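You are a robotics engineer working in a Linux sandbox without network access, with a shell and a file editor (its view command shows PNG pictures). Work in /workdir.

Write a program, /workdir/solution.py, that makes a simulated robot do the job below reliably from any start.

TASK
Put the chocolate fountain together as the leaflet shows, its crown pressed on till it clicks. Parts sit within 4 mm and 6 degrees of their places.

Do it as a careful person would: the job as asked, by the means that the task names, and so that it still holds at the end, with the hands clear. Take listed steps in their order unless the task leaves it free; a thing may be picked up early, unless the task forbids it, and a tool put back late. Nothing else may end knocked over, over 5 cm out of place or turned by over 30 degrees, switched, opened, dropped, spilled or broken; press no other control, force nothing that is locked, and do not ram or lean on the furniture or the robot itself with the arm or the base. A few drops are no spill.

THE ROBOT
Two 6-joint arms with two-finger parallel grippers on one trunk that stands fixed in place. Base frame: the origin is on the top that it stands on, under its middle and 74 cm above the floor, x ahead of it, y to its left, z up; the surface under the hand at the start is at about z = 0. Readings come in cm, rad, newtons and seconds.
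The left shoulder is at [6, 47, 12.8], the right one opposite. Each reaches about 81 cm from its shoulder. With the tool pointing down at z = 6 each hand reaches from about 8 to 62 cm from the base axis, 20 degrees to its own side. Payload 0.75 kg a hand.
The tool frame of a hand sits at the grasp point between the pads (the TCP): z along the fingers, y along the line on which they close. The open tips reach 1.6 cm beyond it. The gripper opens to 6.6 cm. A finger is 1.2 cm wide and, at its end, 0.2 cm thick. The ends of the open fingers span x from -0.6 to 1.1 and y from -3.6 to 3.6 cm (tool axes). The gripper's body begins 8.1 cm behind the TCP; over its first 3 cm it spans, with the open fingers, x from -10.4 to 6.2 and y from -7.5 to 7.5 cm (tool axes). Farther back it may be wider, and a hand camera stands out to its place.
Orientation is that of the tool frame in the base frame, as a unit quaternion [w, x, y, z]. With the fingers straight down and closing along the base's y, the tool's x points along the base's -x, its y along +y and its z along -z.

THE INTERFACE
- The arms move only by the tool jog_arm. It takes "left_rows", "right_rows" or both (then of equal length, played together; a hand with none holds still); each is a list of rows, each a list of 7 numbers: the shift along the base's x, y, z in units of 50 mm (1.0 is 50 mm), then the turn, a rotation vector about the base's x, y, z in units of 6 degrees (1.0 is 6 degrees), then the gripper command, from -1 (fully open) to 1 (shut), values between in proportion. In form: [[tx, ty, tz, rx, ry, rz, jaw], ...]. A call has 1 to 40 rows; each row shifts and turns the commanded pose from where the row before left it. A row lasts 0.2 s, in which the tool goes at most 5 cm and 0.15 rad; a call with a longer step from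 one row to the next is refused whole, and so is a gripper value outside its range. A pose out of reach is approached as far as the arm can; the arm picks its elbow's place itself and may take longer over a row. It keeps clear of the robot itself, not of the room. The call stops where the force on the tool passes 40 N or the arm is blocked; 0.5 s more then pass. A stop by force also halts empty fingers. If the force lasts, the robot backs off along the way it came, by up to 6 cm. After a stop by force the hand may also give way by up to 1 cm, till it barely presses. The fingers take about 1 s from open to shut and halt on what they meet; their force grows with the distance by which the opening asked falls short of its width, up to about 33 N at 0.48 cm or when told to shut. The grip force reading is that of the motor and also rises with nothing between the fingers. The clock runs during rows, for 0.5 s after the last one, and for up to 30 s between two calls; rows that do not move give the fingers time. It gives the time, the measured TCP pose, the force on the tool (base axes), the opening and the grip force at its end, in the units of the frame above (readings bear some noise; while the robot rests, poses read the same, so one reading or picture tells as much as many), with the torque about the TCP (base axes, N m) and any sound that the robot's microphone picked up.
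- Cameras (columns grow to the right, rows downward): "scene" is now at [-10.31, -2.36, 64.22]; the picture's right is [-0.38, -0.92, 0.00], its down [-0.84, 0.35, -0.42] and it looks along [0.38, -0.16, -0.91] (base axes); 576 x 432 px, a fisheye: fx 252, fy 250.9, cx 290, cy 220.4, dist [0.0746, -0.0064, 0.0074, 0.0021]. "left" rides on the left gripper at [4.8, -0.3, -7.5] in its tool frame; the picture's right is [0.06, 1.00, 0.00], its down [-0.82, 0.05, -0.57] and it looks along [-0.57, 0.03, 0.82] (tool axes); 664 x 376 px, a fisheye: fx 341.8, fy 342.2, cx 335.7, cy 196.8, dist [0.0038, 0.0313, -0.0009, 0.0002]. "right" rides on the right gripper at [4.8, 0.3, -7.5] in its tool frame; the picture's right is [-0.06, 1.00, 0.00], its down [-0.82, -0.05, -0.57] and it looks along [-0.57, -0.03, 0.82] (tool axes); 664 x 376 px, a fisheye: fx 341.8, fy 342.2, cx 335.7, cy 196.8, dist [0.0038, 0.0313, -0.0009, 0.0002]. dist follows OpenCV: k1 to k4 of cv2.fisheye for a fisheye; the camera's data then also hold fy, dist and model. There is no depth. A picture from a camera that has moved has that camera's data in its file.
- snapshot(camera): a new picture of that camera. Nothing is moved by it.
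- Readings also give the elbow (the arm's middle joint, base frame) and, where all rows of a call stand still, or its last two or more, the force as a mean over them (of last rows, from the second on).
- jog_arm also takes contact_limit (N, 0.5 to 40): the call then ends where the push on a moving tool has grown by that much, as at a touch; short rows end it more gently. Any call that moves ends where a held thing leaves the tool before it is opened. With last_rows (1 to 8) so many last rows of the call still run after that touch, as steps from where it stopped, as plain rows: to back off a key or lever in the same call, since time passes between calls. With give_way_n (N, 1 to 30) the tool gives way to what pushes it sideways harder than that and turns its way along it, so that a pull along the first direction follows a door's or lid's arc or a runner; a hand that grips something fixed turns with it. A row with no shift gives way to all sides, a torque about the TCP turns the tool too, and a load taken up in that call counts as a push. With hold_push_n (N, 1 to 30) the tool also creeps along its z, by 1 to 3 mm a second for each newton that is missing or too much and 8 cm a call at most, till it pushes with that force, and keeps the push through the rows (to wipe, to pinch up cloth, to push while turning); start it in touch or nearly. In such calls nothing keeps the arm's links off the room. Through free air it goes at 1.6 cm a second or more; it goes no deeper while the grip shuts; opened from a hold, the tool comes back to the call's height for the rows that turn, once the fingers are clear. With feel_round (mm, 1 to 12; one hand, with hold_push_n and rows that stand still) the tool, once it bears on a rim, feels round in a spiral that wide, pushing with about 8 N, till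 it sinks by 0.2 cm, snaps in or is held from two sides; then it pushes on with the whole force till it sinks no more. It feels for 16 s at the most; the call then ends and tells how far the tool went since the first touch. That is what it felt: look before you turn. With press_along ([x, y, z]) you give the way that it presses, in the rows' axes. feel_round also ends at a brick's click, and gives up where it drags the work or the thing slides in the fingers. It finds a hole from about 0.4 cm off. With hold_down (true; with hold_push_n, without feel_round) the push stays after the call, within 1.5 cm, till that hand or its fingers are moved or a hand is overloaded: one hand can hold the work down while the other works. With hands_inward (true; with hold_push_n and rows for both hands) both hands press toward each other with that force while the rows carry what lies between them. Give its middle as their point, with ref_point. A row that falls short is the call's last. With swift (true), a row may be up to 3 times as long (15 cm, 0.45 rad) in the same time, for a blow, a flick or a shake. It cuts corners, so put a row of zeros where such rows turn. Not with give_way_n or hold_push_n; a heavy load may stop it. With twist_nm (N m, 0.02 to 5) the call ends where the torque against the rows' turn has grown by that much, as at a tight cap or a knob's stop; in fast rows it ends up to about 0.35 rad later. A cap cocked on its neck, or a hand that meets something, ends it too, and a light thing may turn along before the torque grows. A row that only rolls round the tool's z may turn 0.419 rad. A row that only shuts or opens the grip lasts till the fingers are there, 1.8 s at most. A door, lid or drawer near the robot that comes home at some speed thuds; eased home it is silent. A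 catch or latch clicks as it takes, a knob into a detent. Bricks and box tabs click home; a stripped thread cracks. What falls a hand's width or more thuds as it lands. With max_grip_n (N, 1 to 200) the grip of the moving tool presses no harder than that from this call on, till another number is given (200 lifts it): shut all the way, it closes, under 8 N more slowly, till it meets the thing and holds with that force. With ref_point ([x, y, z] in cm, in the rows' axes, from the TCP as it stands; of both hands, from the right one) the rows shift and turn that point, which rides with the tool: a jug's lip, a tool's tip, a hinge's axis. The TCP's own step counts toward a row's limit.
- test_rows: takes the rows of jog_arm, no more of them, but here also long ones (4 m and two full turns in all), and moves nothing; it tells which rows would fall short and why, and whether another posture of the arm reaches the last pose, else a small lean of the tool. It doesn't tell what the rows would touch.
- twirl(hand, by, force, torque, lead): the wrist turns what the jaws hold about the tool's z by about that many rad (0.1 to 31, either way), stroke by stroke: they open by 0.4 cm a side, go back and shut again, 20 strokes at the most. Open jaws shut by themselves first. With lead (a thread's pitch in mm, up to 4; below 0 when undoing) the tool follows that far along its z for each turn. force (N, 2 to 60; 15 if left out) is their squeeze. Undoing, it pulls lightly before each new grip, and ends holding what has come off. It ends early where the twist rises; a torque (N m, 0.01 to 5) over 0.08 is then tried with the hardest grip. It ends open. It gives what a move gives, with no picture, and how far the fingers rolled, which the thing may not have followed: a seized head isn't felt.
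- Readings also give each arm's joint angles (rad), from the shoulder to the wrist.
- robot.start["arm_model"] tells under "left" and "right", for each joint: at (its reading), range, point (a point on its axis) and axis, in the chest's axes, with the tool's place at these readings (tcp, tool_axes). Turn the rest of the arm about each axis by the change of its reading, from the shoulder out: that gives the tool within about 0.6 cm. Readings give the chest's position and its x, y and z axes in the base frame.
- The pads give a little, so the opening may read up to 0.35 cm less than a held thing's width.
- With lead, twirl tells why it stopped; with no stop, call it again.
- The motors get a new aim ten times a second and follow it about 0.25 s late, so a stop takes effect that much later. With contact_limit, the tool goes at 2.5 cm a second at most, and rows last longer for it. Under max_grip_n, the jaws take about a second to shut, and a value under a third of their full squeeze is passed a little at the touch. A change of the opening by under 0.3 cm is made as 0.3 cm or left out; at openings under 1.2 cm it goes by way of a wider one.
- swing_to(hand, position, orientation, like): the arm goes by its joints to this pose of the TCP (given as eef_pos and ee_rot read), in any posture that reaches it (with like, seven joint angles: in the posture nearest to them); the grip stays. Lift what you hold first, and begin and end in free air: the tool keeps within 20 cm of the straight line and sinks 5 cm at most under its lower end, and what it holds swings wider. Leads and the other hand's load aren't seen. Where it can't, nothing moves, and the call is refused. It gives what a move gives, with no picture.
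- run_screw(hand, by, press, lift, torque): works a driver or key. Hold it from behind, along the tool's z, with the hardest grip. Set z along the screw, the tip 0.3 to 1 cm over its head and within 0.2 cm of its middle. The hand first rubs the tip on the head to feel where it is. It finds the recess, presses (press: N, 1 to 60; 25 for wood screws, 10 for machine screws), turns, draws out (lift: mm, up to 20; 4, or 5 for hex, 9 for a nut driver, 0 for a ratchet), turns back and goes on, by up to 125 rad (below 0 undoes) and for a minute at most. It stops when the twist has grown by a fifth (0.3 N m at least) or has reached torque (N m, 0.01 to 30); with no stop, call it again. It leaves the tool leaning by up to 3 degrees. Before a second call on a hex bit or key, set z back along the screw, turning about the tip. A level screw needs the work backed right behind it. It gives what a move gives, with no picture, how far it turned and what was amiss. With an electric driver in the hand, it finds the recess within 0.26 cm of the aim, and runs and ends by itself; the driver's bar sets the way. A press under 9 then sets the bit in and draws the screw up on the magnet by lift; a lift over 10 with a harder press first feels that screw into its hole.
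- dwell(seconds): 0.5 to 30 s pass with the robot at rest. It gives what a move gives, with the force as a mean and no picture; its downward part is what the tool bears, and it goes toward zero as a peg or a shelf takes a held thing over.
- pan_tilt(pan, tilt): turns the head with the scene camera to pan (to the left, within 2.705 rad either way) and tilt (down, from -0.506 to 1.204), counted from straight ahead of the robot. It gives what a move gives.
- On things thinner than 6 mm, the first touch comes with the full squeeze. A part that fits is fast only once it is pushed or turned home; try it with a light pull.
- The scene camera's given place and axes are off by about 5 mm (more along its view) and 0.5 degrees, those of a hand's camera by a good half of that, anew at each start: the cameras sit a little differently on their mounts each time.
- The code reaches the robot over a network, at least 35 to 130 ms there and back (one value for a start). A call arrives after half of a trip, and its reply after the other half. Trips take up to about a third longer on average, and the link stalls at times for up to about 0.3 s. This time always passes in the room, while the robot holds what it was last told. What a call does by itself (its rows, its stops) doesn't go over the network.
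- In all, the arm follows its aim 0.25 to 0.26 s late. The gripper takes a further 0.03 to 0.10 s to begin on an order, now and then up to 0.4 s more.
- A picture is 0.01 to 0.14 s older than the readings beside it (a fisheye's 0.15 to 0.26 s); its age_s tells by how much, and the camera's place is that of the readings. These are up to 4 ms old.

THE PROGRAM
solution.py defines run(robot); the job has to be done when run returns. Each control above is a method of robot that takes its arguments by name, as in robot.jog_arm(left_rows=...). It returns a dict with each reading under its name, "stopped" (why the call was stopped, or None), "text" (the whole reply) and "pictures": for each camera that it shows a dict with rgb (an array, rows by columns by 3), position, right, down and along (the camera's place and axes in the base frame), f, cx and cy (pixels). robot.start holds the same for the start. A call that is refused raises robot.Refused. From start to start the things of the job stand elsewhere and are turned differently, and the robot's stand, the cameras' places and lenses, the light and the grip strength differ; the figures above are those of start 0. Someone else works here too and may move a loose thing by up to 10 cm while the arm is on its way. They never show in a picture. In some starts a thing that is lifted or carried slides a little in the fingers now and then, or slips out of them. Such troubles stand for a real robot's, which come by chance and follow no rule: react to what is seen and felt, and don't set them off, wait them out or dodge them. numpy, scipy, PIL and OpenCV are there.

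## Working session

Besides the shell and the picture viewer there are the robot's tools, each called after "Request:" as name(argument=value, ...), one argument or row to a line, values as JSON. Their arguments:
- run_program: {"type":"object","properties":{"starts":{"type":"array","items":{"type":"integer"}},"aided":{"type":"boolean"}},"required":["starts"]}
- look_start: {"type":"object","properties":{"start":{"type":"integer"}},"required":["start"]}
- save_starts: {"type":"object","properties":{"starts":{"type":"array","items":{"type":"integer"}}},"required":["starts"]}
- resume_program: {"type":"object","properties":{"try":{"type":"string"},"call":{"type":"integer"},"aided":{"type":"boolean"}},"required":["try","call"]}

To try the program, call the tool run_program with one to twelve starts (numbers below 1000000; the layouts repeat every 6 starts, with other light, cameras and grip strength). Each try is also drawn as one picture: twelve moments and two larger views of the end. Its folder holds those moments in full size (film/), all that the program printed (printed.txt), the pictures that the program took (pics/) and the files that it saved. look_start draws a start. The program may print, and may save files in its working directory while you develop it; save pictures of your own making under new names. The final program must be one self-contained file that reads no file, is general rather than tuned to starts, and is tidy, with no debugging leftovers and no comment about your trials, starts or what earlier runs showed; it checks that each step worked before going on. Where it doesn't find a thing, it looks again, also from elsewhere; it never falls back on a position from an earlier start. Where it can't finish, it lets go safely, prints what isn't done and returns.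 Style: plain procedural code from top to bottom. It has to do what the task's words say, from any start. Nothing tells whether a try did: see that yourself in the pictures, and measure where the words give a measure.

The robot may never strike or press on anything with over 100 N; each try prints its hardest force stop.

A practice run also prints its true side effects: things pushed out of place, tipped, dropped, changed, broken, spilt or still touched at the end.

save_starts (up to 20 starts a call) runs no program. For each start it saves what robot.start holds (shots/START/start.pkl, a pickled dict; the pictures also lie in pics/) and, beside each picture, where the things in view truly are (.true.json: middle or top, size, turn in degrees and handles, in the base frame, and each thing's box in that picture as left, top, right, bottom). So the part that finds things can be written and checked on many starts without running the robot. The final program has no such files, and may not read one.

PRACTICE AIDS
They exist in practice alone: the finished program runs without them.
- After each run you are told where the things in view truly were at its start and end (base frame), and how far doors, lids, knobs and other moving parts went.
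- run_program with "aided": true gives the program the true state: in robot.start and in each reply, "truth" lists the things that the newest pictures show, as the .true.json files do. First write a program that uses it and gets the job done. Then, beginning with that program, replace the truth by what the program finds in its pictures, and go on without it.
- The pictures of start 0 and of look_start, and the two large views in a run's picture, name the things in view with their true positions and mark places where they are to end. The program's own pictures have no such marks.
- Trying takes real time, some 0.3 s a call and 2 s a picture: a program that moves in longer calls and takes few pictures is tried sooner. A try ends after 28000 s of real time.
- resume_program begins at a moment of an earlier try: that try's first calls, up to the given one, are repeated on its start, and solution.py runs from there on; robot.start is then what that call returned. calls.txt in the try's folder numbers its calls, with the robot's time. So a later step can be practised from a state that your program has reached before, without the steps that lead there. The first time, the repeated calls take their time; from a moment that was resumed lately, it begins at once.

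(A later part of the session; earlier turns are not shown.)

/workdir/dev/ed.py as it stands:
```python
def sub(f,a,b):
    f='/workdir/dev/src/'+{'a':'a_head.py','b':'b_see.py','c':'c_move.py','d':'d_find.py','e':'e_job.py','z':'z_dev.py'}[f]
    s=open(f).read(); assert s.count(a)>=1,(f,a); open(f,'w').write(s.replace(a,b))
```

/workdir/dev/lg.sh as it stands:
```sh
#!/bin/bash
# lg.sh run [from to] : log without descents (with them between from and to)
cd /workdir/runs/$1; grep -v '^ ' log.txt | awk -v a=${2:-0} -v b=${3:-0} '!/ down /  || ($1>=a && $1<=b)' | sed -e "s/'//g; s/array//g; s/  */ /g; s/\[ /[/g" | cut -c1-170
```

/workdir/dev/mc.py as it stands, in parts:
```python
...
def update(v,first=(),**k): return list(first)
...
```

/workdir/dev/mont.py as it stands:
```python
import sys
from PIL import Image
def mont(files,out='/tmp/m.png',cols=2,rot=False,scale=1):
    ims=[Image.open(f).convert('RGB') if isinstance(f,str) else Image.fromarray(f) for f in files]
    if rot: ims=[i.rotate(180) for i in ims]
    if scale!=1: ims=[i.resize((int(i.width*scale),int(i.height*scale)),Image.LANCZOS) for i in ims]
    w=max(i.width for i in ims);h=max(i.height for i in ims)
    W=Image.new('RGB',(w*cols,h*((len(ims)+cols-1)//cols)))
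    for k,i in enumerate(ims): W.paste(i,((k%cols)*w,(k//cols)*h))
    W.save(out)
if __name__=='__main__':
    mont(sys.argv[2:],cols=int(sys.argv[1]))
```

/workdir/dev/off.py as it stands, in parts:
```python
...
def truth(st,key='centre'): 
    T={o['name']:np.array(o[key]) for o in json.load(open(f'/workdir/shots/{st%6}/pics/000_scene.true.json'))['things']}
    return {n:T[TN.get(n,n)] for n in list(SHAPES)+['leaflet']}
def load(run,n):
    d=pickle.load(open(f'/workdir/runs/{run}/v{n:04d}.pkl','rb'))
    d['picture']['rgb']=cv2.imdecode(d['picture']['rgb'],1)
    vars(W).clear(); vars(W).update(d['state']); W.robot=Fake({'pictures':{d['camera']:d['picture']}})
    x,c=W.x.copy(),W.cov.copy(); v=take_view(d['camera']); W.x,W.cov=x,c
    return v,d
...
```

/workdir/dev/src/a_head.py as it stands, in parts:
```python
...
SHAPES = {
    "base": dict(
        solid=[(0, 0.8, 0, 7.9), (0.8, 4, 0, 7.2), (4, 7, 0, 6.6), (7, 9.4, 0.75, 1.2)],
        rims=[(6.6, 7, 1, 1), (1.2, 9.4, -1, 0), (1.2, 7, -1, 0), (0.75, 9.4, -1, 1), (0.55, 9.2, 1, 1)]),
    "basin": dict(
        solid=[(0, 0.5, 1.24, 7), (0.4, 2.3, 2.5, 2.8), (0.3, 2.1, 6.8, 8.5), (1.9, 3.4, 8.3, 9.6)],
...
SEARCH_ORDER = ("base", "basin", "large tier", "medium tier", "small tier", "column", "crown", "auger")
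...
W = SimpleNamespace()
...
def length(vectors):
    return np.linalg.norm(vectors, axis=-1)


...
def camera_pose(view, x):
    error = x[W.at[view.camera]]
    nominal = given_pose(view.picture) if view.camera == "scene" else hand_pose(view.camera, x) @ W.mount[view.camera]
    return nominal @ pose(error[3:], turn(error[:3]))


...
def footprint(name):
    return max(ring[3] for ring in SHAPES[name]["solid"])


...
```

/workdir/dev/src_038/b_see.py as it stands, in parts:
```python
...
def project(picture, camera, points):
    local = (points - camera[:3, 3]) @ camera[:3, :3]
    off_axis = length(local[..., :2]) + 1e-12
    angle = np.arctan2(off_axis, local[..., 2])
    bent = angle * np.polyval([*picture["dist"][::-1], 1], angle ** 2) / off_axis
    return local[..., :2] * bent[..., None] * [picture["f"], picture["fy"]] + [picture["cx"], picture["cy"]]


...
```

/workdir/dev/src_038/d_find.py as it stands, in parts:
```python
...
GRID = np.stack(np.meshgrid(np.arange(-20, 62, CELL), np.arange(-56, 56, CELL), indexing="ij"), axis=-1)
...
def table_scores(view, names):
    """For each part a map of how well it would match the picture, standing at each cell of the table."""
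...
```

```bash
cd /workdir/dev; for r in 36 37 42; do ./lg.sh 039_start$r 0 8 | grep -E "found|colum|leaflet" | cut -c1-150; done; echo; ./lg.sh 039_start34 355 470 | grep -vE "down" | cut -c1-190; ./lg.sh 039_start34 376 412 | grep -E "down" | cut -c1-130
```

```text
4 found base [19.02 1.61 0. ] score 0.99
4 found basin [5.18 25.12 -0. ] score 0.88
4 found large tier [24.97 -30.1 0. ] score 0.96
4 found medium tier [10.67 -15.43 -0. ] score 1.03
4 found small tier [8.49 -31.57 0. ] score 0.86
4 look scene [] colum d=[0.2 0.4 0.02] tilt 0.0/0 MISSING [column]
4 look scene [colum] colum d=[-30.76 -37.11 0.02] tilt 0.0/0 
4 found column [4.54 -25.01 -0. ] score 0.47
4 found crown [23.67 -17.28 -0. ] score 0.87
4 found auger [32.5 30. 0.6] score 1.00
4 leaflet 0.98 [46. -17.] -5.0
86 ===== column t=94 wall 195
92 look right [basin, mediu, small] colum d=[-31.52 -37.78 0.02] tilt 0.0/0 MISSING [column]
93 look right [basin, mediu, small] colum d=[-31.52 -37.78 0.02] tilt 0.0/0 MISSING [column]
94 look right [basin, mediu, small] colum d=[-31.51 -37.78 0.02] tilt 0.0/0 MISSING [column]
94 TROUBLE the column is not where it should be
100 look scene [] colum d=[-31.55 -37.6 0.02] tilt 0.0/0 MISSING [column]
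102 look scene [] colum d=[-0.05 0.15 0.02] tilt 0.0/0 MISSING [column]
102 look scene [] colum d=[-31.55 -37.1 0.02] tilt 0.0/0 MISSING [column]
104 look scene [colum] colum d=[-0.19 0.11 0.03] tilt 0.0/0 
104 found column [35.11 12.21 0. ] score 0.83
108 look left [colum] colum d=[-0.26 0.27 0.03] tilt 0.3/0 
113 look left [colum, basin, crown] colum d=[-0.14 0.25 0.03] tilt 0.5/0 
121 look left [colum, basin, crown] colum d=[-0.16 0.27 0. ] tilt 1.5/2 base d=[-0.02 0.11 -0.01] tilt 0.2/0 
136 look righto [colum] colum d=[-0.06 0.02 -0.06] tilt 1.2/1 base d=[-0.02 0.21 -0.09] tilt 0.2/0 
137 look left [colum, basin, small] colum d=[-0.22 0.02 -0.07] tilt 1.2/1 base d=[-0.02 0.12 -0.1 ] tilt 0.2/0 
143 look righto [colum] colum d=[-0.14 0.09 -0.03] tilt 0.4/0 base d=[-0.03 0.13 -0.12] tilt 0.2/0 
144 look left [colum, basin, small, crown] colum d=[-0.17 0.1 0.01] tilt 0.5/0 base d=[0.02 0.14 -0.13] tilt 0.2/0 
166 look left [colum, basin, mediu, small, crown] colum d=[-0.02 0.17 0.05] tilt 0.5/0 
190 look right [colum, basin] colum d=[-0.07 0.09 -0.07] tilt 0.5/0 
198 look right [colum, basin] colum d=[-0.08 0.08 -0.09] tilt 0.5/0 
199 look left [base, basin, colum, small] 
205 look right [colum, basin] colum d=[-0.08 0.07 -0.06] tilt 0.4/0 
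206 look left [basin, colum, small] 
217 look right [colum, basin] colum d=[-0.05 0.06 -0.05] tilt 0.4/0 
218 look left [basin, colum, large, small] 
244 look left [auger, basin, colum, large, mediu, small, crown] auger d=[-0.06 0.15 0.03] tilt 0.2/0 
281 look right [large, colum, auger] large d=[-0.03 0.15 0.05] tilt 0.9/1 base d=[0.06 0.18 -0.01] tilt 0.2/0 
294 look right [large, colum, auger] large d=[-0.01 0.03 0.1 ] tilt 0.3/1 base d=[0.06 0.19 -0.08] tilt 0.2/0 
315 look right [basin, colum, auger, large] large d=[-0.02 0.26 -0.19] tilt 0.2/0 
339 look right [mediu, basin, colum, auger] mediu d=[-0.07 0.22 -0.17] tilt 0.4/1 base d=[0.13 0.16 -0.02] tilt 0.2/0 
360 look right [mediu, basin, colum, auger] mediu d=[0.06 0.19 -0.13] tilt 0.7/1 base d=[0.16 0.17 -0.01] tilt 0.2/0 
374 look right [basin, colum, auger, mediu] mediu d=[-0.02 0.23 -0.08] tilt 0.3/0 
434 look right [basin, colum, auger, small] small d=[-0.02 0.2 -0.13] tilt 0.2/0 
483 look right [crown, basin, colum, auger] crown d=[0.05 0.08 -0.06] tilt 0.2/0 
4 found base [16.89 3.25 0. ] score 0.97
4 found basin [6.41 24.85 0. ] score 0.82
4 found large tier [20.94 -34.08 0. ] score 0.97
4 found medium tier [0.62 -18.86 0. ] score 1.05
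4 found small tier [2.13 -31.97 0. ] score 0.88
4 look scene [] colum d=[0.7 0.05 0.02] tilt 0.0/0 MISSING [column]
4 look scene [colum] colum d=[-20.09 -27.46 0.02] tilt 0.0/0 
4 found column [10.7 -13.26 -0. ] score 0.48
4 found crown [17.51 -17.43 0. ] score 0.92
4 found auger [32. 25.5 0.6] score 0.97
4 leaflet 0.97 [51. -18.5] -15.0
30 look left [base, large, mediu, small, crown] colum d=[-20.77 -27.18 0.02] tilt 0.0/0 MISSING [column]
76 ===== column t=87 wall 192
82 look right [basin, mediu, crown] colum d=[-20.72 -27.15 0.02] tilt 0.0/0 MISSING [column]
83 look right [basin, mediu, crown] colum d=[-20.72 -27.15 0.02] tilt 0.0/0 MISSING [column]
84 look right [basin, mediu, crown] colum d=[-20.72 -27.15 0.02] tilt 0.0/0 MISSING [column]
84 TROUBLE the column is not where it should be
90 look scene [colum] colum d=[-20.46 -26.97 0.02] tilt 0.0/0 
90 found column [10.34 -12.77 -0. ] score 0.46
94 look right [basin, mediu, crown] colum d=[-20.47 -26.96 0.02] tilt 0.0/0 MISSING [column]
95 look right [basin, mediu, crown] colum d=[-20.47 -26.95 0.02] tilt 0.0/0 MISSING [column]
96 look right [basin, mediu, crown] colum d=[-20.47 -26.95 0.02] tilt 0.0/0 MISSING [column]
96 TROUBLE the column is not where it should be
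104 look scene [] colum d=[-0.05 -0.2 0.02] tilt 0.0/0 MISSING [column]
106 look scene [colum] colum d=[-0.19 -0.2 0.03] tilt 0.0/0 
106 found column [30.61 14. 0. ] score 0.78
110 look left [colum, large, crown] colum d=[0.02 0. 0.02] tilt 0.4/0 
115 look left [colum, basin, large, crown] colum d=[0.03 0.06 0.02] tilt 0.3/0 
122 look left [colum, basin, large, crown] colum d=[-0.24 0.13 -0.19] tilt 2.4/1 base d=[-0.05 -0.07 -0.07] tilt 0.0/0 
133 look righto [colum] colum d=[-0.28 -0.09 -0.01] tilt 2.1/2 base d=[-0.14 -0.15 -0.1 ] tilt 0.0/0 
134 look left [colum, large, mediu, small, crown] colum d=[-0.02 -0.06 -0.09] tilt 2.4/2 base d=[-0.07 -0.11 -0.11] tilt 0.0/0 
140 look righto [colum] colum d=[-0.11 -0.09 -0.17] tilt 0.4/0 base d=[-0.04 -0.12 -0.11] tilt 0.0/0 
141 look left [colum, basin, large, mediu, small, crown] colum d=[-0.15 -0.13 -0.19] tilt 0.4/0 base d=[-0.05 -0.16 -0.08] tilt 0.0/0 
154 look left [colum, basin, large, mediu, small, crown] colum d=[0.03 -0.01 0.06] tilt 0.2/0 
177 look right [colum, basin] colum d=[-0.08 -0.19 -0.15] tilt 0.2/0 
187 look right [colum, basin] colum d=[-0.1 -0.2 -0.14] tilt 0.2/0 
188 look left [base, basin, colum, large, mediu, small] 
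192 look right [colum, basin] colum d=[0. -0.08 -0.12] tilt 0.2/0 
193 look left [base, basin, colum, large, mediu, small, crown] 
204 look right [colum, basin] colum d=[0.02 -0.08 -0.1 ] tilt 0.2/0 
205 look left [basin, colum, large, mediu, small, crown] 
226 look left [auger, basin, colum, large, mediu, small, crown] auger d=[-0.03 0.02 0.01] tilt 0.1/0 
260 look right [large, colum, auger] large d=[-0.07 -0.13 0.01] tilt 0.4/0 base d=[-0.06 -0.1 0.04] tilt 0.0/0 
272 look right [large, colum, auger] large d=[-0.01 -0.09 0.07] tilt 1.3/1 base d=[-0.08 -0.07 -0.01] tilt 0.0/0 
317 look right [mediu, colum, auger] mediu d=[-0.12 -0.05 -0.02] tilt 1.1/1 base d=[-0.07 -0.04 -0.01] tilt 0.0/0 
326 look right [mediu, basin, colum, auger] mediu d=[-0.07 0. 0.04] tilt 0.5/0 base d=[-0.06 -0.02 0.02] tilt 0.0/0 
335 look right [mediu, basin, colum, auger] mediu d=[-0.1 -0.08 -0.02] tilt 1.1/1 base d=[-0.06 -0.01 0.05] tilt 0.0/0 
348 look right [basin, colum, auger, mediu] mediu d=[-0.12 -0.01 -0.1 ] tilt 0.1/0 
388 look right [small, basin, colum, auger, crown] small d=[-0.03 -0.07 -0.01] tilt 0.5/1 base d=[-0.07 -0.1 0.05] tilt 0.0/0 
397 look right [small, basin, colum, auger] small d=[-0.02 -0.07 -0.04] tilt 0.2/0 base d=[-0.07 -0.06 0.09] tilt 0.0/0 
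423 look right [small, basin, colum, auger] small d=[0.01 -0.11 0.06] tilt 0.3/0 base d=[-0.06 -0.07 0.1 ] tilt 0.0/0 
438 look right [basin, colum, auger, small] small d=[-0.12 -0.01 -0.04] tilt 0.1/0 
462 look right [crown, basin, colum, auger] crown d=[-0.05 -0.06 -0.02] tilt 0.6/0 base d=[-0.03 -0.05 0.08] tilt 0.1/0 
482 look right [crown, basin, colum, auger] crown d=[-0.04 -0.14 -0.06] tilt 0.1/0 
4 found base [18.27 1.12 0. ] score 1.00
4 found basin [4.71 24.99 0. ] score 0.90
4 found large tier [24.21 -30.53 0. ] score 0.98
4 found medium tier [10.01 -15.73 -0. ] score 1.02
4 found small tier [7.68 -31.92 0. ] score 0.86
4 look scene [] colum d=[-0.05 0.15 0.02] tilt 0.0/0 MISSING [column]
4 look scene [] colum d=[-31.55 -37.35 0.02] tilt 0.0/0 MISSING [column]
4 found crown [23.03 -17.74 -0. ] score 0.84
4 found auger [32.5 29.75 0.6 ] score 1.03
4 leaflet 0.99 [46. -17.] -7.5
6 look scene [colum] colum d=[-0.69 -0.17 0.03] tilt 0.0/0 
6 found column [34.62 11.93 0. ] score 0.75
12 look right [finge, base, basin, colum, mediu] base d=[-0.11 0.27 0.01] tilt 0.1/0 
26 look left [finge, base, basin, colum, large, mediu, crown] base d=[-0.14 0.3 0.01] tilt 0.1/0 
32 look left [colum, base, crown] colum d=[-0.21 0.33 0.02] tilt 0.1/0 
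105 ===== column t=111 wall 231
109 look left [colum, basin, large, crown] colum d=[-0.31 0.23 0.03] tilt 0.3/0 
116 look left [colum, basin, crown] colum d=[-0.26 0.22 0.04] tilt 0.3/0 
124 look left [colum, basin, crown] colum d=[-0.32 0.29 0.04] tilt 1.3/2 base d=[-0.12 0.12 0.01] tilt 0.1/0 
140 look righto [colum] colum d=[-0.1 0.08 -0.04] tilt 1.1/1 base d=[-0.12 0.23 -0.09] tilt 0.2/0 
141 look left [colum, basin, small, crown] colum d=[-0.24 0.09 -0.07] tilt 1.2/1 base d=[-0.17 0.13 -0.04] tilt 0.2/0 
147 look righto [colum] colum d=[-0.21 0.09 -0.01] tilt 0.2/0 base d=[-0.17 0.14 -0.06] tilt 0.2/0 
148 look left [colum, basin, small, crown] colum d=[-0.22 0.1 0.01] tilt 0.2/0 base d=[-0.17 0.16 -0.05] tilt 0.2/0 
165 look left [colum, basin, mediu, small] colum d=[-0.16 0.14 0.04] tilt 0.2/0 
188 look right [colum, basin, mediu] colum d=[-0.23 0.04 0.02] tilt 0.2/0 
197 look right [colum, basin, mediu] colum d=[-0.24 0.02 0.06] tilt 0.2/0 
198 look left [base, basin, colum, large, small] 
203 look right [colum, basin, mediu] colum d=[-0.24 0.01 0.05] tilt 0.1/0 
204 look left [basin, colum, large, small] 
216 look right [colum, basin, mediu] colum d=[-0.26 0.01 0.03] tilt 0.2/0 
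217 look left [basin, colum, large, small] 
241 look left [auger, basin, colum, large, mediu, small, crown] auger d=[-0.24 -0. 0. ] tilt 0.3/0 
295 look right [large, colum, auger] large d=[-0.24 0.2 0.11] tilt 1.1/1 base d=[-0.13 0.23 0.01] tilt 0.1/0 
320 look right [basin, colum, auger, large] large d=[-0.17 0.28 -0.05] tilt 0.2/0 
366 look right [mediu, basin, colum, auger] mediu d=[-0.1 0.15 0.01] tilt 1.4/1 base d=[-0.11 0.16 -0.09] tilt 0.2/0 
392 look right [basin, colum, auger, mediu] mediu d=[-0.22 0.15 -0.13] tilt 0.1/0 
431 look right [small, basin, colum, auger] small d=[-0.15 0.08 -0.13] tilt 0.6/1 base d=[-0.08 0.15 -0.13] tilt 0.2/0 
457 look right [basin, colum, auger, small] small d=[-0.17 0.13 -0.11] tilt 0.2/0 
508 look right [crown, basin, colum, auger] crown d=[-0.19 0.17 -0.09] tilt 0.2/0 

4 look scene [] 
4 look scene [base] base d=[-0.43 -0.17 0. ] tilt 0.1/0 
4 found base [17.46 2.63 0. ] score 0.99
4 look scene [basin] basin d=[-0.46 -0.05 0. ] tilt 0.1/0 
4 found basin [8.64 23.25 0. ] score 0.91
4 look scene [large] large d=[-0.68 0.06 -0. ] tilt 0.0/0 
4 found large tier [22.22 -32.94 -0. ] score 1.00
4 look scene [mediu] mediu d=[-0.51 0. -0. ] tilt 0.0/0 
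4 found medium tier [-1.01 -14.4 -0. ] score 1.05
4 look scene [small] small d=[-0.64 0.04 0. ] tilt 0.0/0 
4 found small tier [5.06 -32.16 0. ] score 0.88
4 look scene [colum] colum d=[-0.62 -0.33 0.03] tilt 0.0/0 
4 found column [27.48 16.28 0. ] score 0.77
4 look scene [crown] crown d=[-0.47 -0.11 -0.05] tilt 0.0/0 
4 found crown [9.53 -17.51 -0. ] score 0.94
4 found auger [31. 27. 0.6] score 1.05
4 leaflet 0.97 [46. -29.] -2.5
5 go right [16.18 5.2 30.87] heading 135 lean 30 room 12.1 slack 0.05 keys 2 top 33 way room 12.1 margin 1.2 failed 0
7 look right [finge, base, basin, auger] base d=[-0.29 0.2 -0. ] tilt 0.2/0 
8 go right [20.34 -2.53 22. ] heading 110 lean 55 room 12.5 slack 0.32 keys 2 top 31 way room 12.1 margin 1.2 failed 0
10 look right [finge, base, basin, colum] base d=[-0.23 0.17 0. ] tilt 0.1/0 
11 go right [3.14 -31.2 24.89] heading 180 lean 30 room 12.4 slack 0.14 keys 2 top 25 way room 12.2 margin 1.2 failed 0
13 look right [small, large, mediu, crown] small d=[0.03 0.12 -0.01] tilt 0.0/0 
14 go right [25.64 -33.91 22.79] heading 145 lean 45 room 2.8 slack 0.21 keys 2 top 26 way room 2.8 margin 1.2 failed 0
16 look right [large, base, small, crown] large d=[0.11 0.21 -0. ] tilt 0.1/0 
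17 go right [16.39 4.37 20.93] heading 155 lean 30 room 10.5 slack 0.11 keys 2 top 22 way room 2.9 margin 1.2 failed 0
19 look right [base, basin, mediu] base d=[-0.11 0.2 0.02] tilt 0.0/0 
20 go right [24. -50. 33.] heading 180 lean 0 room 18.4 slack 0.18 keys 2 top 33 way room 10.1 margin 1.2 failed 0
22 go left [16.48 0.24 30.92] heading 225 lean 30 room 12.3 slack 0.15 keys 2 top 33 way room 12.3 margin 1.2 failed 0
24 look left [finge, base, basin, colum, large, crown] base d=[0.01 0.2 0.02] tilt 0.1/0 
25 go left [20.67 8.43 22.09] heading 250 lean 55 room 3.8 slack 0.44 keys 2 top 31 way room 3.8 margin 1.2 failed 0
27 look left [finge, base, basin, mediu, crown] base d=[0.03 0.16 0.01] tilt 0.0/0 
28 go left [22.19 16. 24.2 ] heading 180 lean 20 room 8.0 slack 0.35 keys 2 top 24 way room 3.7 margin 1.2 failed 0
30 look left [colum, base, basin, crown] colum d=[-0.07 0.22 0.02] tilt 0.2/0 
31 go left [11.91 23.66 22.84] heading 200 lean 45 room 5.3 slack 0.43 keys 2 top 25 way room 5.3 margin 1.2 failed 0
33 look left [basin, base, colum, mediu, crown] basin d=[0.02 0.07 -0.01] tilt 0.1/0 
34 go left [13.8 0.26 20.35] heading 205 lean 20 room 8.8 slack 0.03 keys 2 top 23 way room 5.4 margin 1.2 failed 0
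36 look left [base, basin, colum, crown] base d=[0.05 0.12 0.01] tilt 0.0/0 
36 ===== basin t=52 wall 105
38 go left [9.56 23.68 9.09] heading 216 lean 35 room 3.4 slack 0.35 keys 4 top 20 way room 5.6 margin 1.2 failed 0
40 look left [basin, base] basin d=[0.05 0.03 -0.01] tilt 0.0/0 
46 look left [basin] basin d=[0.06 0.06 -0.01] tilt 0.0/0 
50 gripped 5.47 33.4 (([0.14, -0.02, 0.05]), ([0. , -0.01, -0.01]))
52 look left [basin] basin d=[0.07 0.1 -0.03] tilt 1.4/1 base d=[0.08 0.11 0.01] tilt 0.0/0 
54 go left [18.43 3.06 15.06] heading 200 lean 35 room 4.2 slack 0.25 keys 4 top 19 way room 3.6 margin 1.2 failed 0
59 look left [basin, base] basin d=[0.17 0.12 0.09] tilt 0.1/0 base d=[0.09 0.1 -0. ] tilt 0.0/0 
63 look left [basin, base] basin d=[0.11 0.13 0.09] tilt 0.5/0 base d=[0.09 0.11 -0.01] tilt 0.0/0 
77 lowered 7.09
80 look left [basin, base, crown] basin d=[0.19 0.14 0.04] tilt 0.1/0 
80 ===== column t=96 wall 189
81 !! test_rows None [left hand would fall short: row 2, 3, 4 (row 2: joint 6 at its end (1 is at the shoulder); short by 4.3 cm and 0.593 rad; another posture of the arm
82 !! test_rows None [left hand would fall short: row 3, 4, 5 (row 3: joint 6 at its end (1 is at the shoulder); short by 2.3 cm and 0.489 rad; another posture of the arm
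84 go left [28.77 16.88 21.9 ] heading 192 lean 58 room 1.1 slack 0.07 keys 4 top 22 way room 3.1 margin 1.2 failed 1
86 look left [colum, basin, large, mediu, small, crown] colum d=[0.12 0.09 0.03] tilt 0.3/0 
92 look left [colum, basin, small, crown] colum d=[0.15 0.13 0.03] tilt 0.3/0 
96 gripped 3.11 33.0 (([0.05, -0.07, 0.18]), ([0.01, 0.01, 0. ]))
98 look left [colum, basin, small, crown] colum d=[0.05 0.08 -0.1 ] tilt 1.8/2 base d=[0.07 0.05 -0.07] tilt 0.0/0 
99 go right [22.99 -2.59 18.05] heading 130 lean 85 room 3.3 slack 0.51 keys 2 top 34 way room 3.3 margin 1.2 failed 0
101 look right [basin] basin d=[0.16 0.17 -0.02] tilt 0.1/0 
104 go left [18.25 3.61 28.02] heading 248 lean 58 room 6.1 slack 0.31 keys 5 top 28 way room 2.8 margin 1.2 failed 0
110 look right [basin, auger] basin d=[-0.11 0.14 -0.12] tilt 0.1/0 
110 look righto [colum] colum d=[0.01 -0. -0.12] tilt 0.6/1 base d=[-0.16 0.13 -0.11] tilt 0.0/0 
111 look left [colum, basin, large, mediu, small] colum d=[0.07 -0.07 -0.19] tilt 0.8/1 base d=[-0.02 0.02 -0.08] tilt 0.0/0 
118 look right [basin, auger] basin d=[0.03 0.06 -0.12] tilt 0.1/0 
118 look righto [colum] colum d=[0.07 -0. -0.11] tilt 0.6/1 base d=[-0.03 0.05 -0.11] tilt 0.0/0 
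119 look left [colum, basin, large, mediu, small] colum d=[0. -0.04 -0.17] tilt 0.8/1 base d=[-0.01 0.04 -0.1 ] tilt 0.0/0 
128 lowered 0.41
132 look left [colum, basin, large, mediu, small, crown] colum d=[0.11 0.06 -0.1 ] tilt 0.3/0 
132 ===== auger t=150 wall 318
133 go right [24. -50. 33.] heading 180 lean 0 room 18.4 slack 0.19 keys 2 top 33 way room 3.4 margin 1.2 failed 0
136 go left [31.83 27.09 24.73] heading 232 lean 55 room 6.0 slack 0.34 keys 4 top 27 way room 2.8 margin 1.2 failed 0
138 look left [auger, basin] auger d=[-0.03 0.1 -0.01] tilt 0.1/0 
143 look left [auger, basin] auger d=[0.04 0.15 -0.01] tilt 0.1/0 
147 gripped 0.85 33.2 (([0.1 , -0.05, 0.14]), ([0., -0., -0.]))
149 look left [auger, basin] auger d=[0.03 0.16 -0.06] tilt 1.1/1 base d=[0.06 0.07 -0.1 ] tilt 0.1/0 
150 go right [22.92 -2.49 32.61] heading 130 lean 85 room 8.8 slack 0.51 keys 2 top 33 way room 7.7 margin 1.2 failed 1
152 look right [colum, basin] colum d=[0.06 0.01 -0.06] tilt 0.3/0 
155 go left [18.04 3.48 44.92] heading 248 lean 56 room 5.5 slack 0.29 keys 4 top 45 way room 1.4 margin 1.2 failed 0
161 look right [colum, basin] colum d=[0.05 0.04 -0.06] tilt 0.3/0 
161 look righto [auger] auger d=[0.06 0.07 -0.11] tilt 0.2/0 base d=[0.07 0.09 -0.08] tilt 0.1/0 
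162 look left [basin, colum, large, mediu, small] 
170 look right [colum, basin] colum d=[0.14 -0.02 -0.05] tilt 0.3/0 
170 look righto [auger] auger d=[0.08 0.12 -0.1 ] tilt 0.2/0 base d=[0.14 0.05 -0.09] tilt 0.1/0 
171 look left [base, basin, colum, mediu, small] 
183 look right [colum, basin] colum d=[0.14 -0. -0.04] tilt 0.3/0 
183 look righto [auger] auger d=[0.12 0.03 -0.06] tilt 0.3/0 base d=[0.14 0.06 -0.09] tilt 0.1/0 
184 look left [basin, colum, mediu, small] 
201 lowered 1.28
205 look left [auger, basin, colum, large, mediu, small, crown] auger d=[0.1 0.08 -0.07] tilt 0.1/0 
205 ===== large tier t=226 wall 500
206 go left [24. 50. 33.] heading 180 lean 0 room 21.4 slack 0.20 keys 2 top 33 way room 1.8 margin 1.2 failed 0
209 go right [23.25 -33.48 11.65] heading 112 lean 51 room 2.8 slack 0.42 keys 2 top 32 way room 6.1 margin 1.2 failed 0
211 look right [large, small, crown] large d=[0.15 0.13 0.01] tilt 0.2/0 
216 look right [large, small] large d=[0.15 0.13 0.02] tilt 0.1/0 
222 gripped 4.91 33.0 (([-0.15, 0.02, 0.03]), ([0. , -0.01, -0.01]))
224 look right [large, small] large d=[0.15 0.14 0.07] tilt 0.3/0 base d=[0.09 0.08 -0.04] tilt 0.1/0 
226 go right [18.25 2.34 32.95] heading 120 lean 51 room 1.7 slack 0.23 keys 4 top 33 way room 3.1 margin 1.2 failed 0
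232 look right [large, basin, colum, auger] large d=[0.08 0.04 -0.03] tilt 0.3/0 base d=[0.06 0.03 -0.04] tilt 0.1/0 
239 look right [large, colum, auger] large d=[0.14 0.08 0.02] tilt 0.3/0 base d=[0.08 0.04 -0.04] tilt 0.1/0 
252 look right [large, colum, auger] large d=[0.24 -0.05 0.07] tilt 1.3/1 base d=[0.08 0.02 -0.13] tilt 0.1/0 
266 lowered 3.59
269 go right [21.22 -3.16 23.96] heading 115 lean 75 room 4.3 slack 0.44 keys 5 top 24 way room 0.6 margin 1.2 failed 0
271 look right [basin, colum, auger, large] large d=[0.06 0.11 -0.13] tilt 0.1/0 
271 ===== medium tier t=298 wall 659
273 go right [0.23 -14.58 11.38] heading 160 lean 47 room 1.3 slack -0.00 keys 2 top 25 way room 3.5 margin 1.2 failed 0
275 look right [mediu, crown] mediu d=[0.2 0.04 0. ] tilt 0.1/0 
281 look right [mediu] mediu d=[0.23 0.05 0. ] tilt 0.1/0 
285 gripped 4.4 32.2 (([0.01, 0. , -0.03]), ([-0.01, 0. , 0. ]))
287 look right [mediu] mediu d=[0.25 -0. 0. ] tilt 1.7/2 base d=[0.08 0.14 -0.13] tilt 0.1/0 
289 go right [18.15 2.47 32.69] heading 120 lean 47 room 3.4 slack 0.20 keys 4 top 33 way room 2.9 margin 1.2 failed 0
294 look right [mediu, colum, auger] mediu d=[0.06 0.03 0.03] tilt 0.5/0 base d=[0.09 0.05 -0.14] tilt 0.1/0 
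301 look right [mediu, basin, colum, auger] mediu d=[0.15 0.01 -0.14] tilt 0.4/0 base d=[0.1 0.03 -0.13] tilt 0.1/0 
314 look right [mediu, basin, colum, auger] mediu d=[0.12 0.06 -0.16] tilt 0.8/1 base d=[0.12 0. -0.14] tilt 0.1/0 
327 lowered 7.65
330 go right [21.25 -3.17 27.74] heading 115 lean 75 room 5.7 slack 0.44 keys 5 top 48 way room 1.1 margin 1.2 failed 0
332 look right [basin, colum, auger, mediu] mediu d=[0.17 0.02 -0.03] tilt 0.1/0 
332 ===== small tier t=362 wall 806
333 !! test_rows None ["right hand would fall short: row 2 (row 2: the arm would meet the robots body; short by 6.0 cm and 0.0 rad; no clear posture reaches the last pose
334 !! test_rows None ["right hand would fall short: row 2 (row 2: the arm would meet the robots body; short by 6.0 cm and 0.0 rad; no clear posture reaches the last pose
335 !! test_rows None ["right hand would fall short: row 2 (row 2: the arm would meet the robots body; short by 4.9 cm and 0.0 rad; no clear posture reaches the last pose
337 go right [6.37 -31.68 10.89] heading 224 lean 45 room 3.0 slack 0.11 keys 2 top 29 way room 6.1 margin 1.2 failed 3
339 look right [small] small d=[0.36 -0.02 -0.01] tilt 0.1/0 
344 look right [small] small d=[0.33 0.02 -0.01] tilt 0.1/0 
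350 gripped 3.84 32.8 (([-0. , -0.01, -0.04]), ([0.01, -0.01, -0. ]))
352 look right [small] small d=[0.32 0.06 -0.07] tilt 0.6/0 base d=[0.1 0.08 -0.17] tilt 0.1/0 
354 go right [18.17 2.45 32.15] heading 120 lean 46 room 4.9 slack 0.20 keys 5 top 32 way room 3.0 margin 1.2 failed 0
361 look right [small, basin, colum, auger] small d=[0.05 0.05 -0.01] tilt 0.7/1 base d=[0.15 0.01 -0.13] tilt 0.1/0 
375 caught 16.22
377 look right [small, basin, colum, auger] small d=[0.15 -0.02 -0.11] tilt 0.4/1 base d=[0.16 -0.01 -0.11] tilt 0.1/0 
388 look right [small, basin, colum, auger] small d=[0.14 0.02 -0.19] tilt 0.4/1 base d=[0.12 0.01 -0.09] tilt 0.1/0 
396 caught 14.16
398 look right [small, basin, auger] small d=[0.09 -0.02 -0.06] tilt 0.0/1 base d=[0.11 0.02 -0.09] tilt 0.1/0 
402 look right [small, basin, colum, auger] small d=[0.13 0.01 -0.06] tilt 0.3/0 base d=[0.1 0.05 -0.06] tilt 0.1/0 
411 caught 14.6
413 look right [small, basin, auger] small d=[0.14 -0.01 -0.04] tilt 1.9/2 base d=[0.09 0.05 -0.08] tilt 0.1/0 
419 look right [small, basin, auger] small d=[0.14 0.07 0.07] tilt 0.8/1 base d=[0.11 0.08 -0.07] tilt 0.1/0 
429 caught 14.67
431 look right [small, basin, colum, auger] small d=[0.14 0.07 -0.04] tilt 1.3/1 base d=[0.09 0.07 -0.07] tilt 0.1/0 
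435 look right [small, basin, auger] small d=[0.19 0.09 0.02] tilt 0.3/0 base d=[0.09 0.08 -0.06] tilt 0.1/0 
445 caught 14.67
447 look right [small, basin, colum, auger] small d=[0.15 0.04 -0.11] tilt 0.2/1 base d=[0.1 0.06 -0.02] tilt 0.1/0 
453 look right [small, basin, auger] small d=[0.15 0.05 0.02] tilt 0.5/0 base d=[0.1 0.08 -0.02] tilt 0.1/0 
463 lowered 11.43
466 go right [21.22 -3.1 31.27] heading 115 lean 75 room 7.8 slack 0.44 keys 2 top 31 way room 2.7 margin 1.2 failed 0
468 look right [basin, colum, auger, small] small d=[0.1 0.07 -0.02] tilt 0.1/0 
468 ===== crown t=496 wall 1101
470 go right [10.69 -17.55 9.19] heading 152 lean 35 room 4.4 slack 0.27 keys 2 top 32 way room 4.6 margin 1.2 failed 0
472 look right [crown] crown d=[0.29 0.1 -0.06] tilt 0.1/0 
478 look right [crown] crown d=[0.34 0.11 -0.06] tilt 0.0/0 
483 gripped 5.1 33.0 (([0.09, 0.02, 0.25]), ([0. , 0.01, -0. ]))
485 look right [crown] crown d=[0.3 0.03 -0.06] tilt 0.9/1 base d=[0.06 0.08 -0.05] tilt 0.1/0 
487 go right [18.14 2.5 29.83] heading 120 lean 34 room 6.1 slack 0.14 keys 4 top 30 way room 2.5 margin 1.2 failed 0
493 look right [crown, basin, auger] crown d=[0.11 0.06 -0.12] tilt 0.4/0 base d=[0.1 0.08 -0.03] tilt 0.1/0 
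498 look right [crown, basin, auger] crown d=[0.13 0.03 -0.07] tilt 0.4/0 base d=[0.11 0.08 -0.02] tilt 0.1/0 
511 lowered 15.54
512 !! jog_arm None [heard: snap]
512 press 15 15.39 [0.9, 1.0, 15.4] True
515 look right [crown, basin, colum, auger] crown d=[0.11 0.04 -0.05] tilt 0.1/0 
516 go right [24. -50. 33.] heading 180 lean 0 room 18.4 slack 0.18 keys 4 top 33 way room 1.8 margin 1.2 failed 0
517 end t=550 wall 1200 cpu 48 {jog_arm: (55, 214), pan_tilt: (1, 1), snapshot: (74, 235), test_rows: (52, 45), jog_arm1: (335, 632)}
377 down [-0.2 -0.17 -2.92] [-0.41 0.11 -0.28] owed 0.00 F [-3.2, -4.6, -3.6]
378 down [-0.35 -0.15 -1.5 ] [0.38 -0.13 0.6 ] owed 0.00 F [2.3, 6.2, 1.6]
379 down [-0.05 0.04 -0.25] [0.5 -0.06 0.82] owed 0.00 F [2.9, 5.8, 0.7]
380 down [0.15 0.05 -0.38] [-0.13 -0.07 0.09] owed 0.00 F [2.4, 3.9, 1.1]
381 down [0.17 0.02 -0.16] [-0.55 0.18 -0.47] owed 0.04 F [1.7, 3.4, 1.7]
382 down [0.01 0.02 -0.17] [-0.7 0.15 -0.45] owed 0.20 F [-0.2, -0.1, 0.3]
383 down [-0.04 0.02 -0.16] [-0.75 0.18 -0.32] owed 0.34 F [-2.5, -2.2, -1.1]
384 down [-0.1 0.04 -0.14] [-0.75 0.18 -0.32] owed 0.47 F [-3.4, -3.0, -1.8]
385 down [-0.2 0.11 -0.03] [-0.75 0.19 -0.31] owed 0.25 F [0.5, 2.7, 2.3]
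386 down [-0.15 0.13 0.12] [-0.43 -0.06 -0.19] owed 0.06 F [-0.1, -2.3, -2.7]
387 down [-0.16 0.08 0.09] [-0.57 0.1 -0.03] owed 0.09 F [0.0, -1.5, -1.8]
388 down [-0.18 0.07 -0.71] [-0.32 -0.14 0.12] owed 0.00 F [0.0, -1.5, -1.8]
389 down [0.09 -0.03 -0.28] [-0.09 -0.28 0.16] owed 0.00 F [3.1, 4.9, 1.1]
390 down [0.11 0.01 0.07] [0.1 -0.44 0.47] owed 0.00 F [3.8, 5.8, 1.7]
391 down [0.19 0.06 0.32] [-0.08 -0.29 -0.13] owed 0.00 F [2.7, 4.7, 2.0]
391 down [0.2 0.06 -0.88] [-0.08 -0.29 -0.13] owed 0.00 F [2.7, 4.7, 2.0]
392 down [0.18 -0.01 -0.88] [-0.99 -0.2 0.04] owed 0.30 F [2.1, 3.9, 5.4]
393 down [0.1 -0.08 -0.9 ] [-1.68 -0.07 0. ] owed 0.62 F [1.3, 2.2, 8.9]
394 down [0.06 -0.1 -0.9 ] [-1.77 -0.02 0.05] owed 0.87 F [0.9, 0.1, 7.1]
395 down [0.06 -0.12 -0.88] [-2.04 0.02 0.03] owed 1.10 F [1.9, 1.6, 9.9]
398 down [-0.22 -0.08 -0.95] [0.03 -0.02 -0.2 ] owed 0.00 F [-2.9, -5.2, -3.8]
399 down [-0.23 -0.14 -0.03] [0.55 -0.23 0.62] owed 0.00 F [3.1, 4.9, 0.7]
400 down [-0.11 -0.06 0.29] [0.87 -0.42 0.6 ] owed 0.00 F [3.4, 5.8, 1.3]
401 down [0.03 -0.01 0.15] [0.28 0.05 0.04] owed 0.00 F [3.3, 4.9, -0.5]
402 down [0.05 0.02 -0.71] [0.34 -0.04 0.04] owed 0.00 F [3.3, 4.9, -0.5]
403 down [0.08 -0.01 -0.46] [0.14 0.13 0.01] owed 0.07 F [3.4, 4.7, 1.8]
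404 down [0.1 0.03 0. ] [0.33 0.03 -0.04] owed 0.00 F [3.4, 6.1, 1.1]
405 down [0.06 -0.01 0.06] [0.04 0.15 0.15] owed 0.00 F [2.7, 4.5, 0.7]
405 down [0.06 -0.01 -1.14] [0.04 0.15 0.15] owed 0.00 F [2.7, 4.5, 0.7]
406 down [0.11 0.03 -0.89] [-0.2 0.14 0.3 ] owed 0.03 F [4.3, 5.9, 2.2]
407 down [0.1 0.04 -0.89] [-0.81 0.33 0.6 ] owed 0.33 F [3.1, 4.1, 4.5]
408 down [0.13 0.04 -0.9 ] [-1.21 0.45 0.53] owed 0.63 F [3.4, 3.3, 6.1]
409 down [0.13 0.04 -0.9 ] [-1.59 0.51 0.61] owed 0.89 F [3.9, 3.2, 8.4]
410 down [0.15 0.03 -0.85] [-1.8 0.47 0.82] owed 1.09 F [2.1, 2.2, 8.4]
```

```bash
cd /workdir/dev; cat lg.sh; cat > y4.py <<'E'
exec(open('off.py').read())
import os,re
def log(*a): pass
rows=[]
for d in sorted(glob.glob('/workdir/runs/03[479]_*')+glob.glob('/workdir/runs/02[67]_*')):
    run=os.path.basename(d); st=int(run.split('start')[1])
    if not os.path.exists(d+'/v0004.pkl'): continue
    v,D=load(run,4)
    if D['camera']!='scene': continue
    T=truth(st); out=[]
    sc=table_scores(v,list(SHAPES))
    for n in SEARCH_ORDER:
        s=sc[n].copy(); near=length(GRID-T[n][:2])<2
        good=s[near].max(); s[length(GRID-T[n][:2])<3]=0; s[length(GRID)<7]=0
        for f in SEARCH_ORDER[:SEARCH_ORDER.index(n)]: s[length(GRID-T[f][:2])<0.9*(footprint(n)+footprint(f))]=0
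        out+=[good,s.max()]
    rows.append([st,st%6]+out)
rows=np.array(rows)
for k,n in enumerate(SEARCH_ORDER): print(n,'true min/median %.2f %.2f'%(rows[:,2+2*k].min(),np.median(rows[:,2+2*k])),'false max %.2f'%rows[:,3+2*k].max())
k=SEARCH_ORDER.index('column')
for l in range(6): print(l,rows[rows[:,1]==l][:,2+2*k],rows[rows[:,1]==l][:,3+2*k])
E
python3 y4.py
```

```text
#!/bin/bash
# lg.sh run [from to] : log without descents (with them between from and to)
cd /workdir/runs/$1; grep -v '^ ' log.txt | awk -v a=${2:-0} -v b=${3:-0} '!/ down /  || ($1>=a && $1<=b)' | sed -e "s/'//g; s/array//g; s/  */ /g; s/\[ /[/g" | cut -c1-170
base true min/median 0.96 0.99 false max 0.65
basin true min/median 0.74 0.88 false max 0.49
large tier true min/median 0.95 0.98 false max 0.71
medium tier true min/median 1.00 1.03 false max 0.65
small tier true min/median 0.85 0.90 false max 0.69
column true min/median 0.62 0.77 false max 0.52
crown true min/median 0.71 0.90 false max 0.54
auger true min/median 0.93 1.04 false max 0.84
0 [0.67 0.7  0.77 0.74 0.7  0.7  0.72] [0.52 0.48 0.44 0.49 0.49 0.47 0.49]
1 [0.77 0.77 0.67 0.72 0.77 0.74 0.78] [0.43 0.44 0.43 0.44 0.49 0.48 0.46]
2 [0.79 0.79 0.79 0.83 0.83 0.81 0.77 0.72] [0.46 0.45 0.45 0.47 0.46 0.41 0.48 0.48]
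3 [0.81 0.83 0.84 0.73 0.75 0.8  0.68] [0.47 0.49 0.49 0.47 0.48 0.48 0.44]
4 [0.8  0.71 0.76 0.74 0.78 0.77 0.8 ] [0.46 0.42 0.45 0.42 0.45 0.45 0.44]
5 [0.73 0.78 0.72 0.75 0.65 0.62] [0.5  0.5  0.5  0.48 0.5  0.52]
```

```bash
cd /workdir/dev; cat > y5.py <<'E'
exec(open('off.py').read())
import os,re
def log(*a): pass
rows=[]
for d in sorted(glob.glob('/workdir/runs/039_*'))[:12]:
    run=os.path.basename(d); st=int(run.split('start')[1]); T=truth(st)
    for f in sorted(glob.glob(d+'/v00[0-3]?.pkl')):
        n=int(f[-8:-4]); v,D=load(run,n)
        if n==4: continue
        p=project(v.picture,camera_pose(v,W.x),np.array([[*T['column'][:2],16.6],[*T['column'][:2],4]]))
        h,w=v.grey.shape
        inside=((p>20)&(p<[w-20,h-20])).all()
        s=table_scores(v,['column'])['column']; near=length(GRID-T['column'][:2])<2
        good=s[near].max(); s[length(GRID-T['column'][:2])<3]=0; s[length(GRID)<7]=0
        for g in SEARCH_ORDER[:5]: s[length(GRID-T[g][:2])<0.9*(2.35+footprint(g))]=0
        rows.append((D['camera']=='scene',inside,good,s.max()))
rows=np.array(rows,float)
for sc in (0,1):
    r=rows[rows[:,0]==sc]; print(sc,'true',np.sort(r[r[:,1]>0][:,2]),'false',np.sort(r[:,3])[-12:])
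E
python3 y5.py
```

```text
0 true [0.17 0.23 0.25 0.29 0.31 0.31 0.33 0.38 0.43 0.43 0.46 0.47 0.5  0.56 0.58 0.6  0.83 0.83 0.85 0.86 0.86 0.86 0.86 0.87 0.88 0.88 0.89 0.89 0.92 0.92 0.93 0.99] false [0.45 0.46 0.46 0.47 0.47 0.49 0.5  0.5  0.51 0.53 0.58 0.76]
1 true [0.74] false [0.48]
```

```bash
cd /workdir/runs; for d in 02[4-9]_* 03[0-9]_*; do grep -hE "left the|slipped out|thud" $d/log.txt 2>/dev/null | head -4 | cut -c1-140 | sed "s/^/$d: /"; done | head -60
```

```text
026_start7: 423   !! jog_arm stopped in row 8 (right hand): the held thing left the tool; the commanded pose is now the measured one ['heard: thud', 'st
026_start7: 423 TROUBLE the right arm was stopped: stopped in row 8 (right hand): the held thing left the tool; the commanded pose is now the measured o
027_start12: 381   !! jog_arm stopped in row 9 (right hand): the held thing left the tool; the commanded pose is now the measured one ['stopped in row 9 
027_start12: 381 TROUBLE the right arm was stopped: stopped in row 9 (right hand): the held thing left the tool; the commanded pose is now the measured o
027_start14: 59   !! jog_arm stopped in row 8 (left hand): the held thing left the tool; the commanded pose is now the measured one ['heard: thud', 'stop
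027_start14: 59 TROUBLE the left arm was stopped: stopped in row 8 (left hand): the held thing left the tool; the commanded pose is now the measured one
027_start14: 93   !! jog_arm stopped in row 10 (left hand): the held thing left the tool; the commanded pose is now the measured one ['heard: thud', 'sto
027_start14: 93 TROUBLE the left arm was stopped: stopped in row 10 (left hand): the held thing left the tool; the commanded pose is now the measured one
028_start14: 56   !! jog_arm stopped in row 8 (left hand): the held thing left the tool; the commanded pose is now the measured one ['heard: thud', 'stop
028_start14: 56 TROUBLE the left arm was stopped: stopped in row 8 (left hand): the held thing left the tool; the commanded pose is now the measured one
028_start14: 86   !! jog_arm stopped in row 8 (left hand): the held thing left the tool; the commanded pose is now the measured one ['heard: thud', 'stop
028_start14: 86 TROUBLE the left arm was stopped: stopped in row 8 (left hand): the held thing left the tool; the commanded pose is now the measured one
030_start14: 243   !! jog_arm stopped in row 6 (left hand): the held thing left the tool; the commanded pose is now the measured one ['stopped in row 6 (
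030_start14: 243 TROUBLE basin the left arm was stopped: stopped in row 6 (left hand): the held thing left the tool; the commanded pose is now the measur
031_start15: 80   !! jog_arm None ['heard: thud']
032_start15: 57   !! jog_arm None ['heard: thud']
032_start15: 79   !! jog_arm None ['heard: thud']
034_start18: 240   !! jog_arm stopped in row 5 (right hand): the held thing left the tool; the commanded pose is now the measured one ['stopped in row 5 
034_start18: 240 TROUBLE the right arm was stopped: stopped in row 5 (right hand): the held thing left the tool; the commanded pose is now the measured o
034_start22: 103   !! jog_arm stopped in row 7 (left hand): the held thing left the tool; the commanded pose is now the measured one ['stopped in row 7 (
034_start22: 103 TROUBLE the left arm was stopped: stopped in row 7 (left hand): the held thing left the tool; the commanded pose is now the measured one
034_start22: 129   !! jog_arm stopped in row 11 (left hand): the held thing left the tool; the commanded pose is now the measured one ['stopped in row 11
034_start22: 129 TROUBLE the right arm was stopped: stopped in row 11 (left hand): the held thing left the tool; the commanded pose is now the measured o
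```

```bash
cd /workdir/dev; python3 - <<'E'
from ed import sub
sub('a','LEAST_SCORE = {"column": 0.45,','LEAST_SCORE = {"column": 0.56,')
sub('d','''            if name == "auger" and view.camera == "scene" or update(view, [shown], only=True):''','''            # The head's camera shows the slim parts too coarsely for their edges to be checked.
            if view.camera == "scene" and "sides" in SHAPES[name] or update(view, [shown], only=True):''')
import cv2,numpy as np
ims=[cv2.resize(cv2.imread(f'/workdir/runs/039_start{s}/v0004.jpg'),(576,432),interpolation=cv2.INTER_AREA) for s in range(36,42)]
cv2.imwrite('/tmp/m.png',np.vstack([np.hstack(ims[:3]),np.hstack(ims[3:])]))
E
```

```text
(no output)
```

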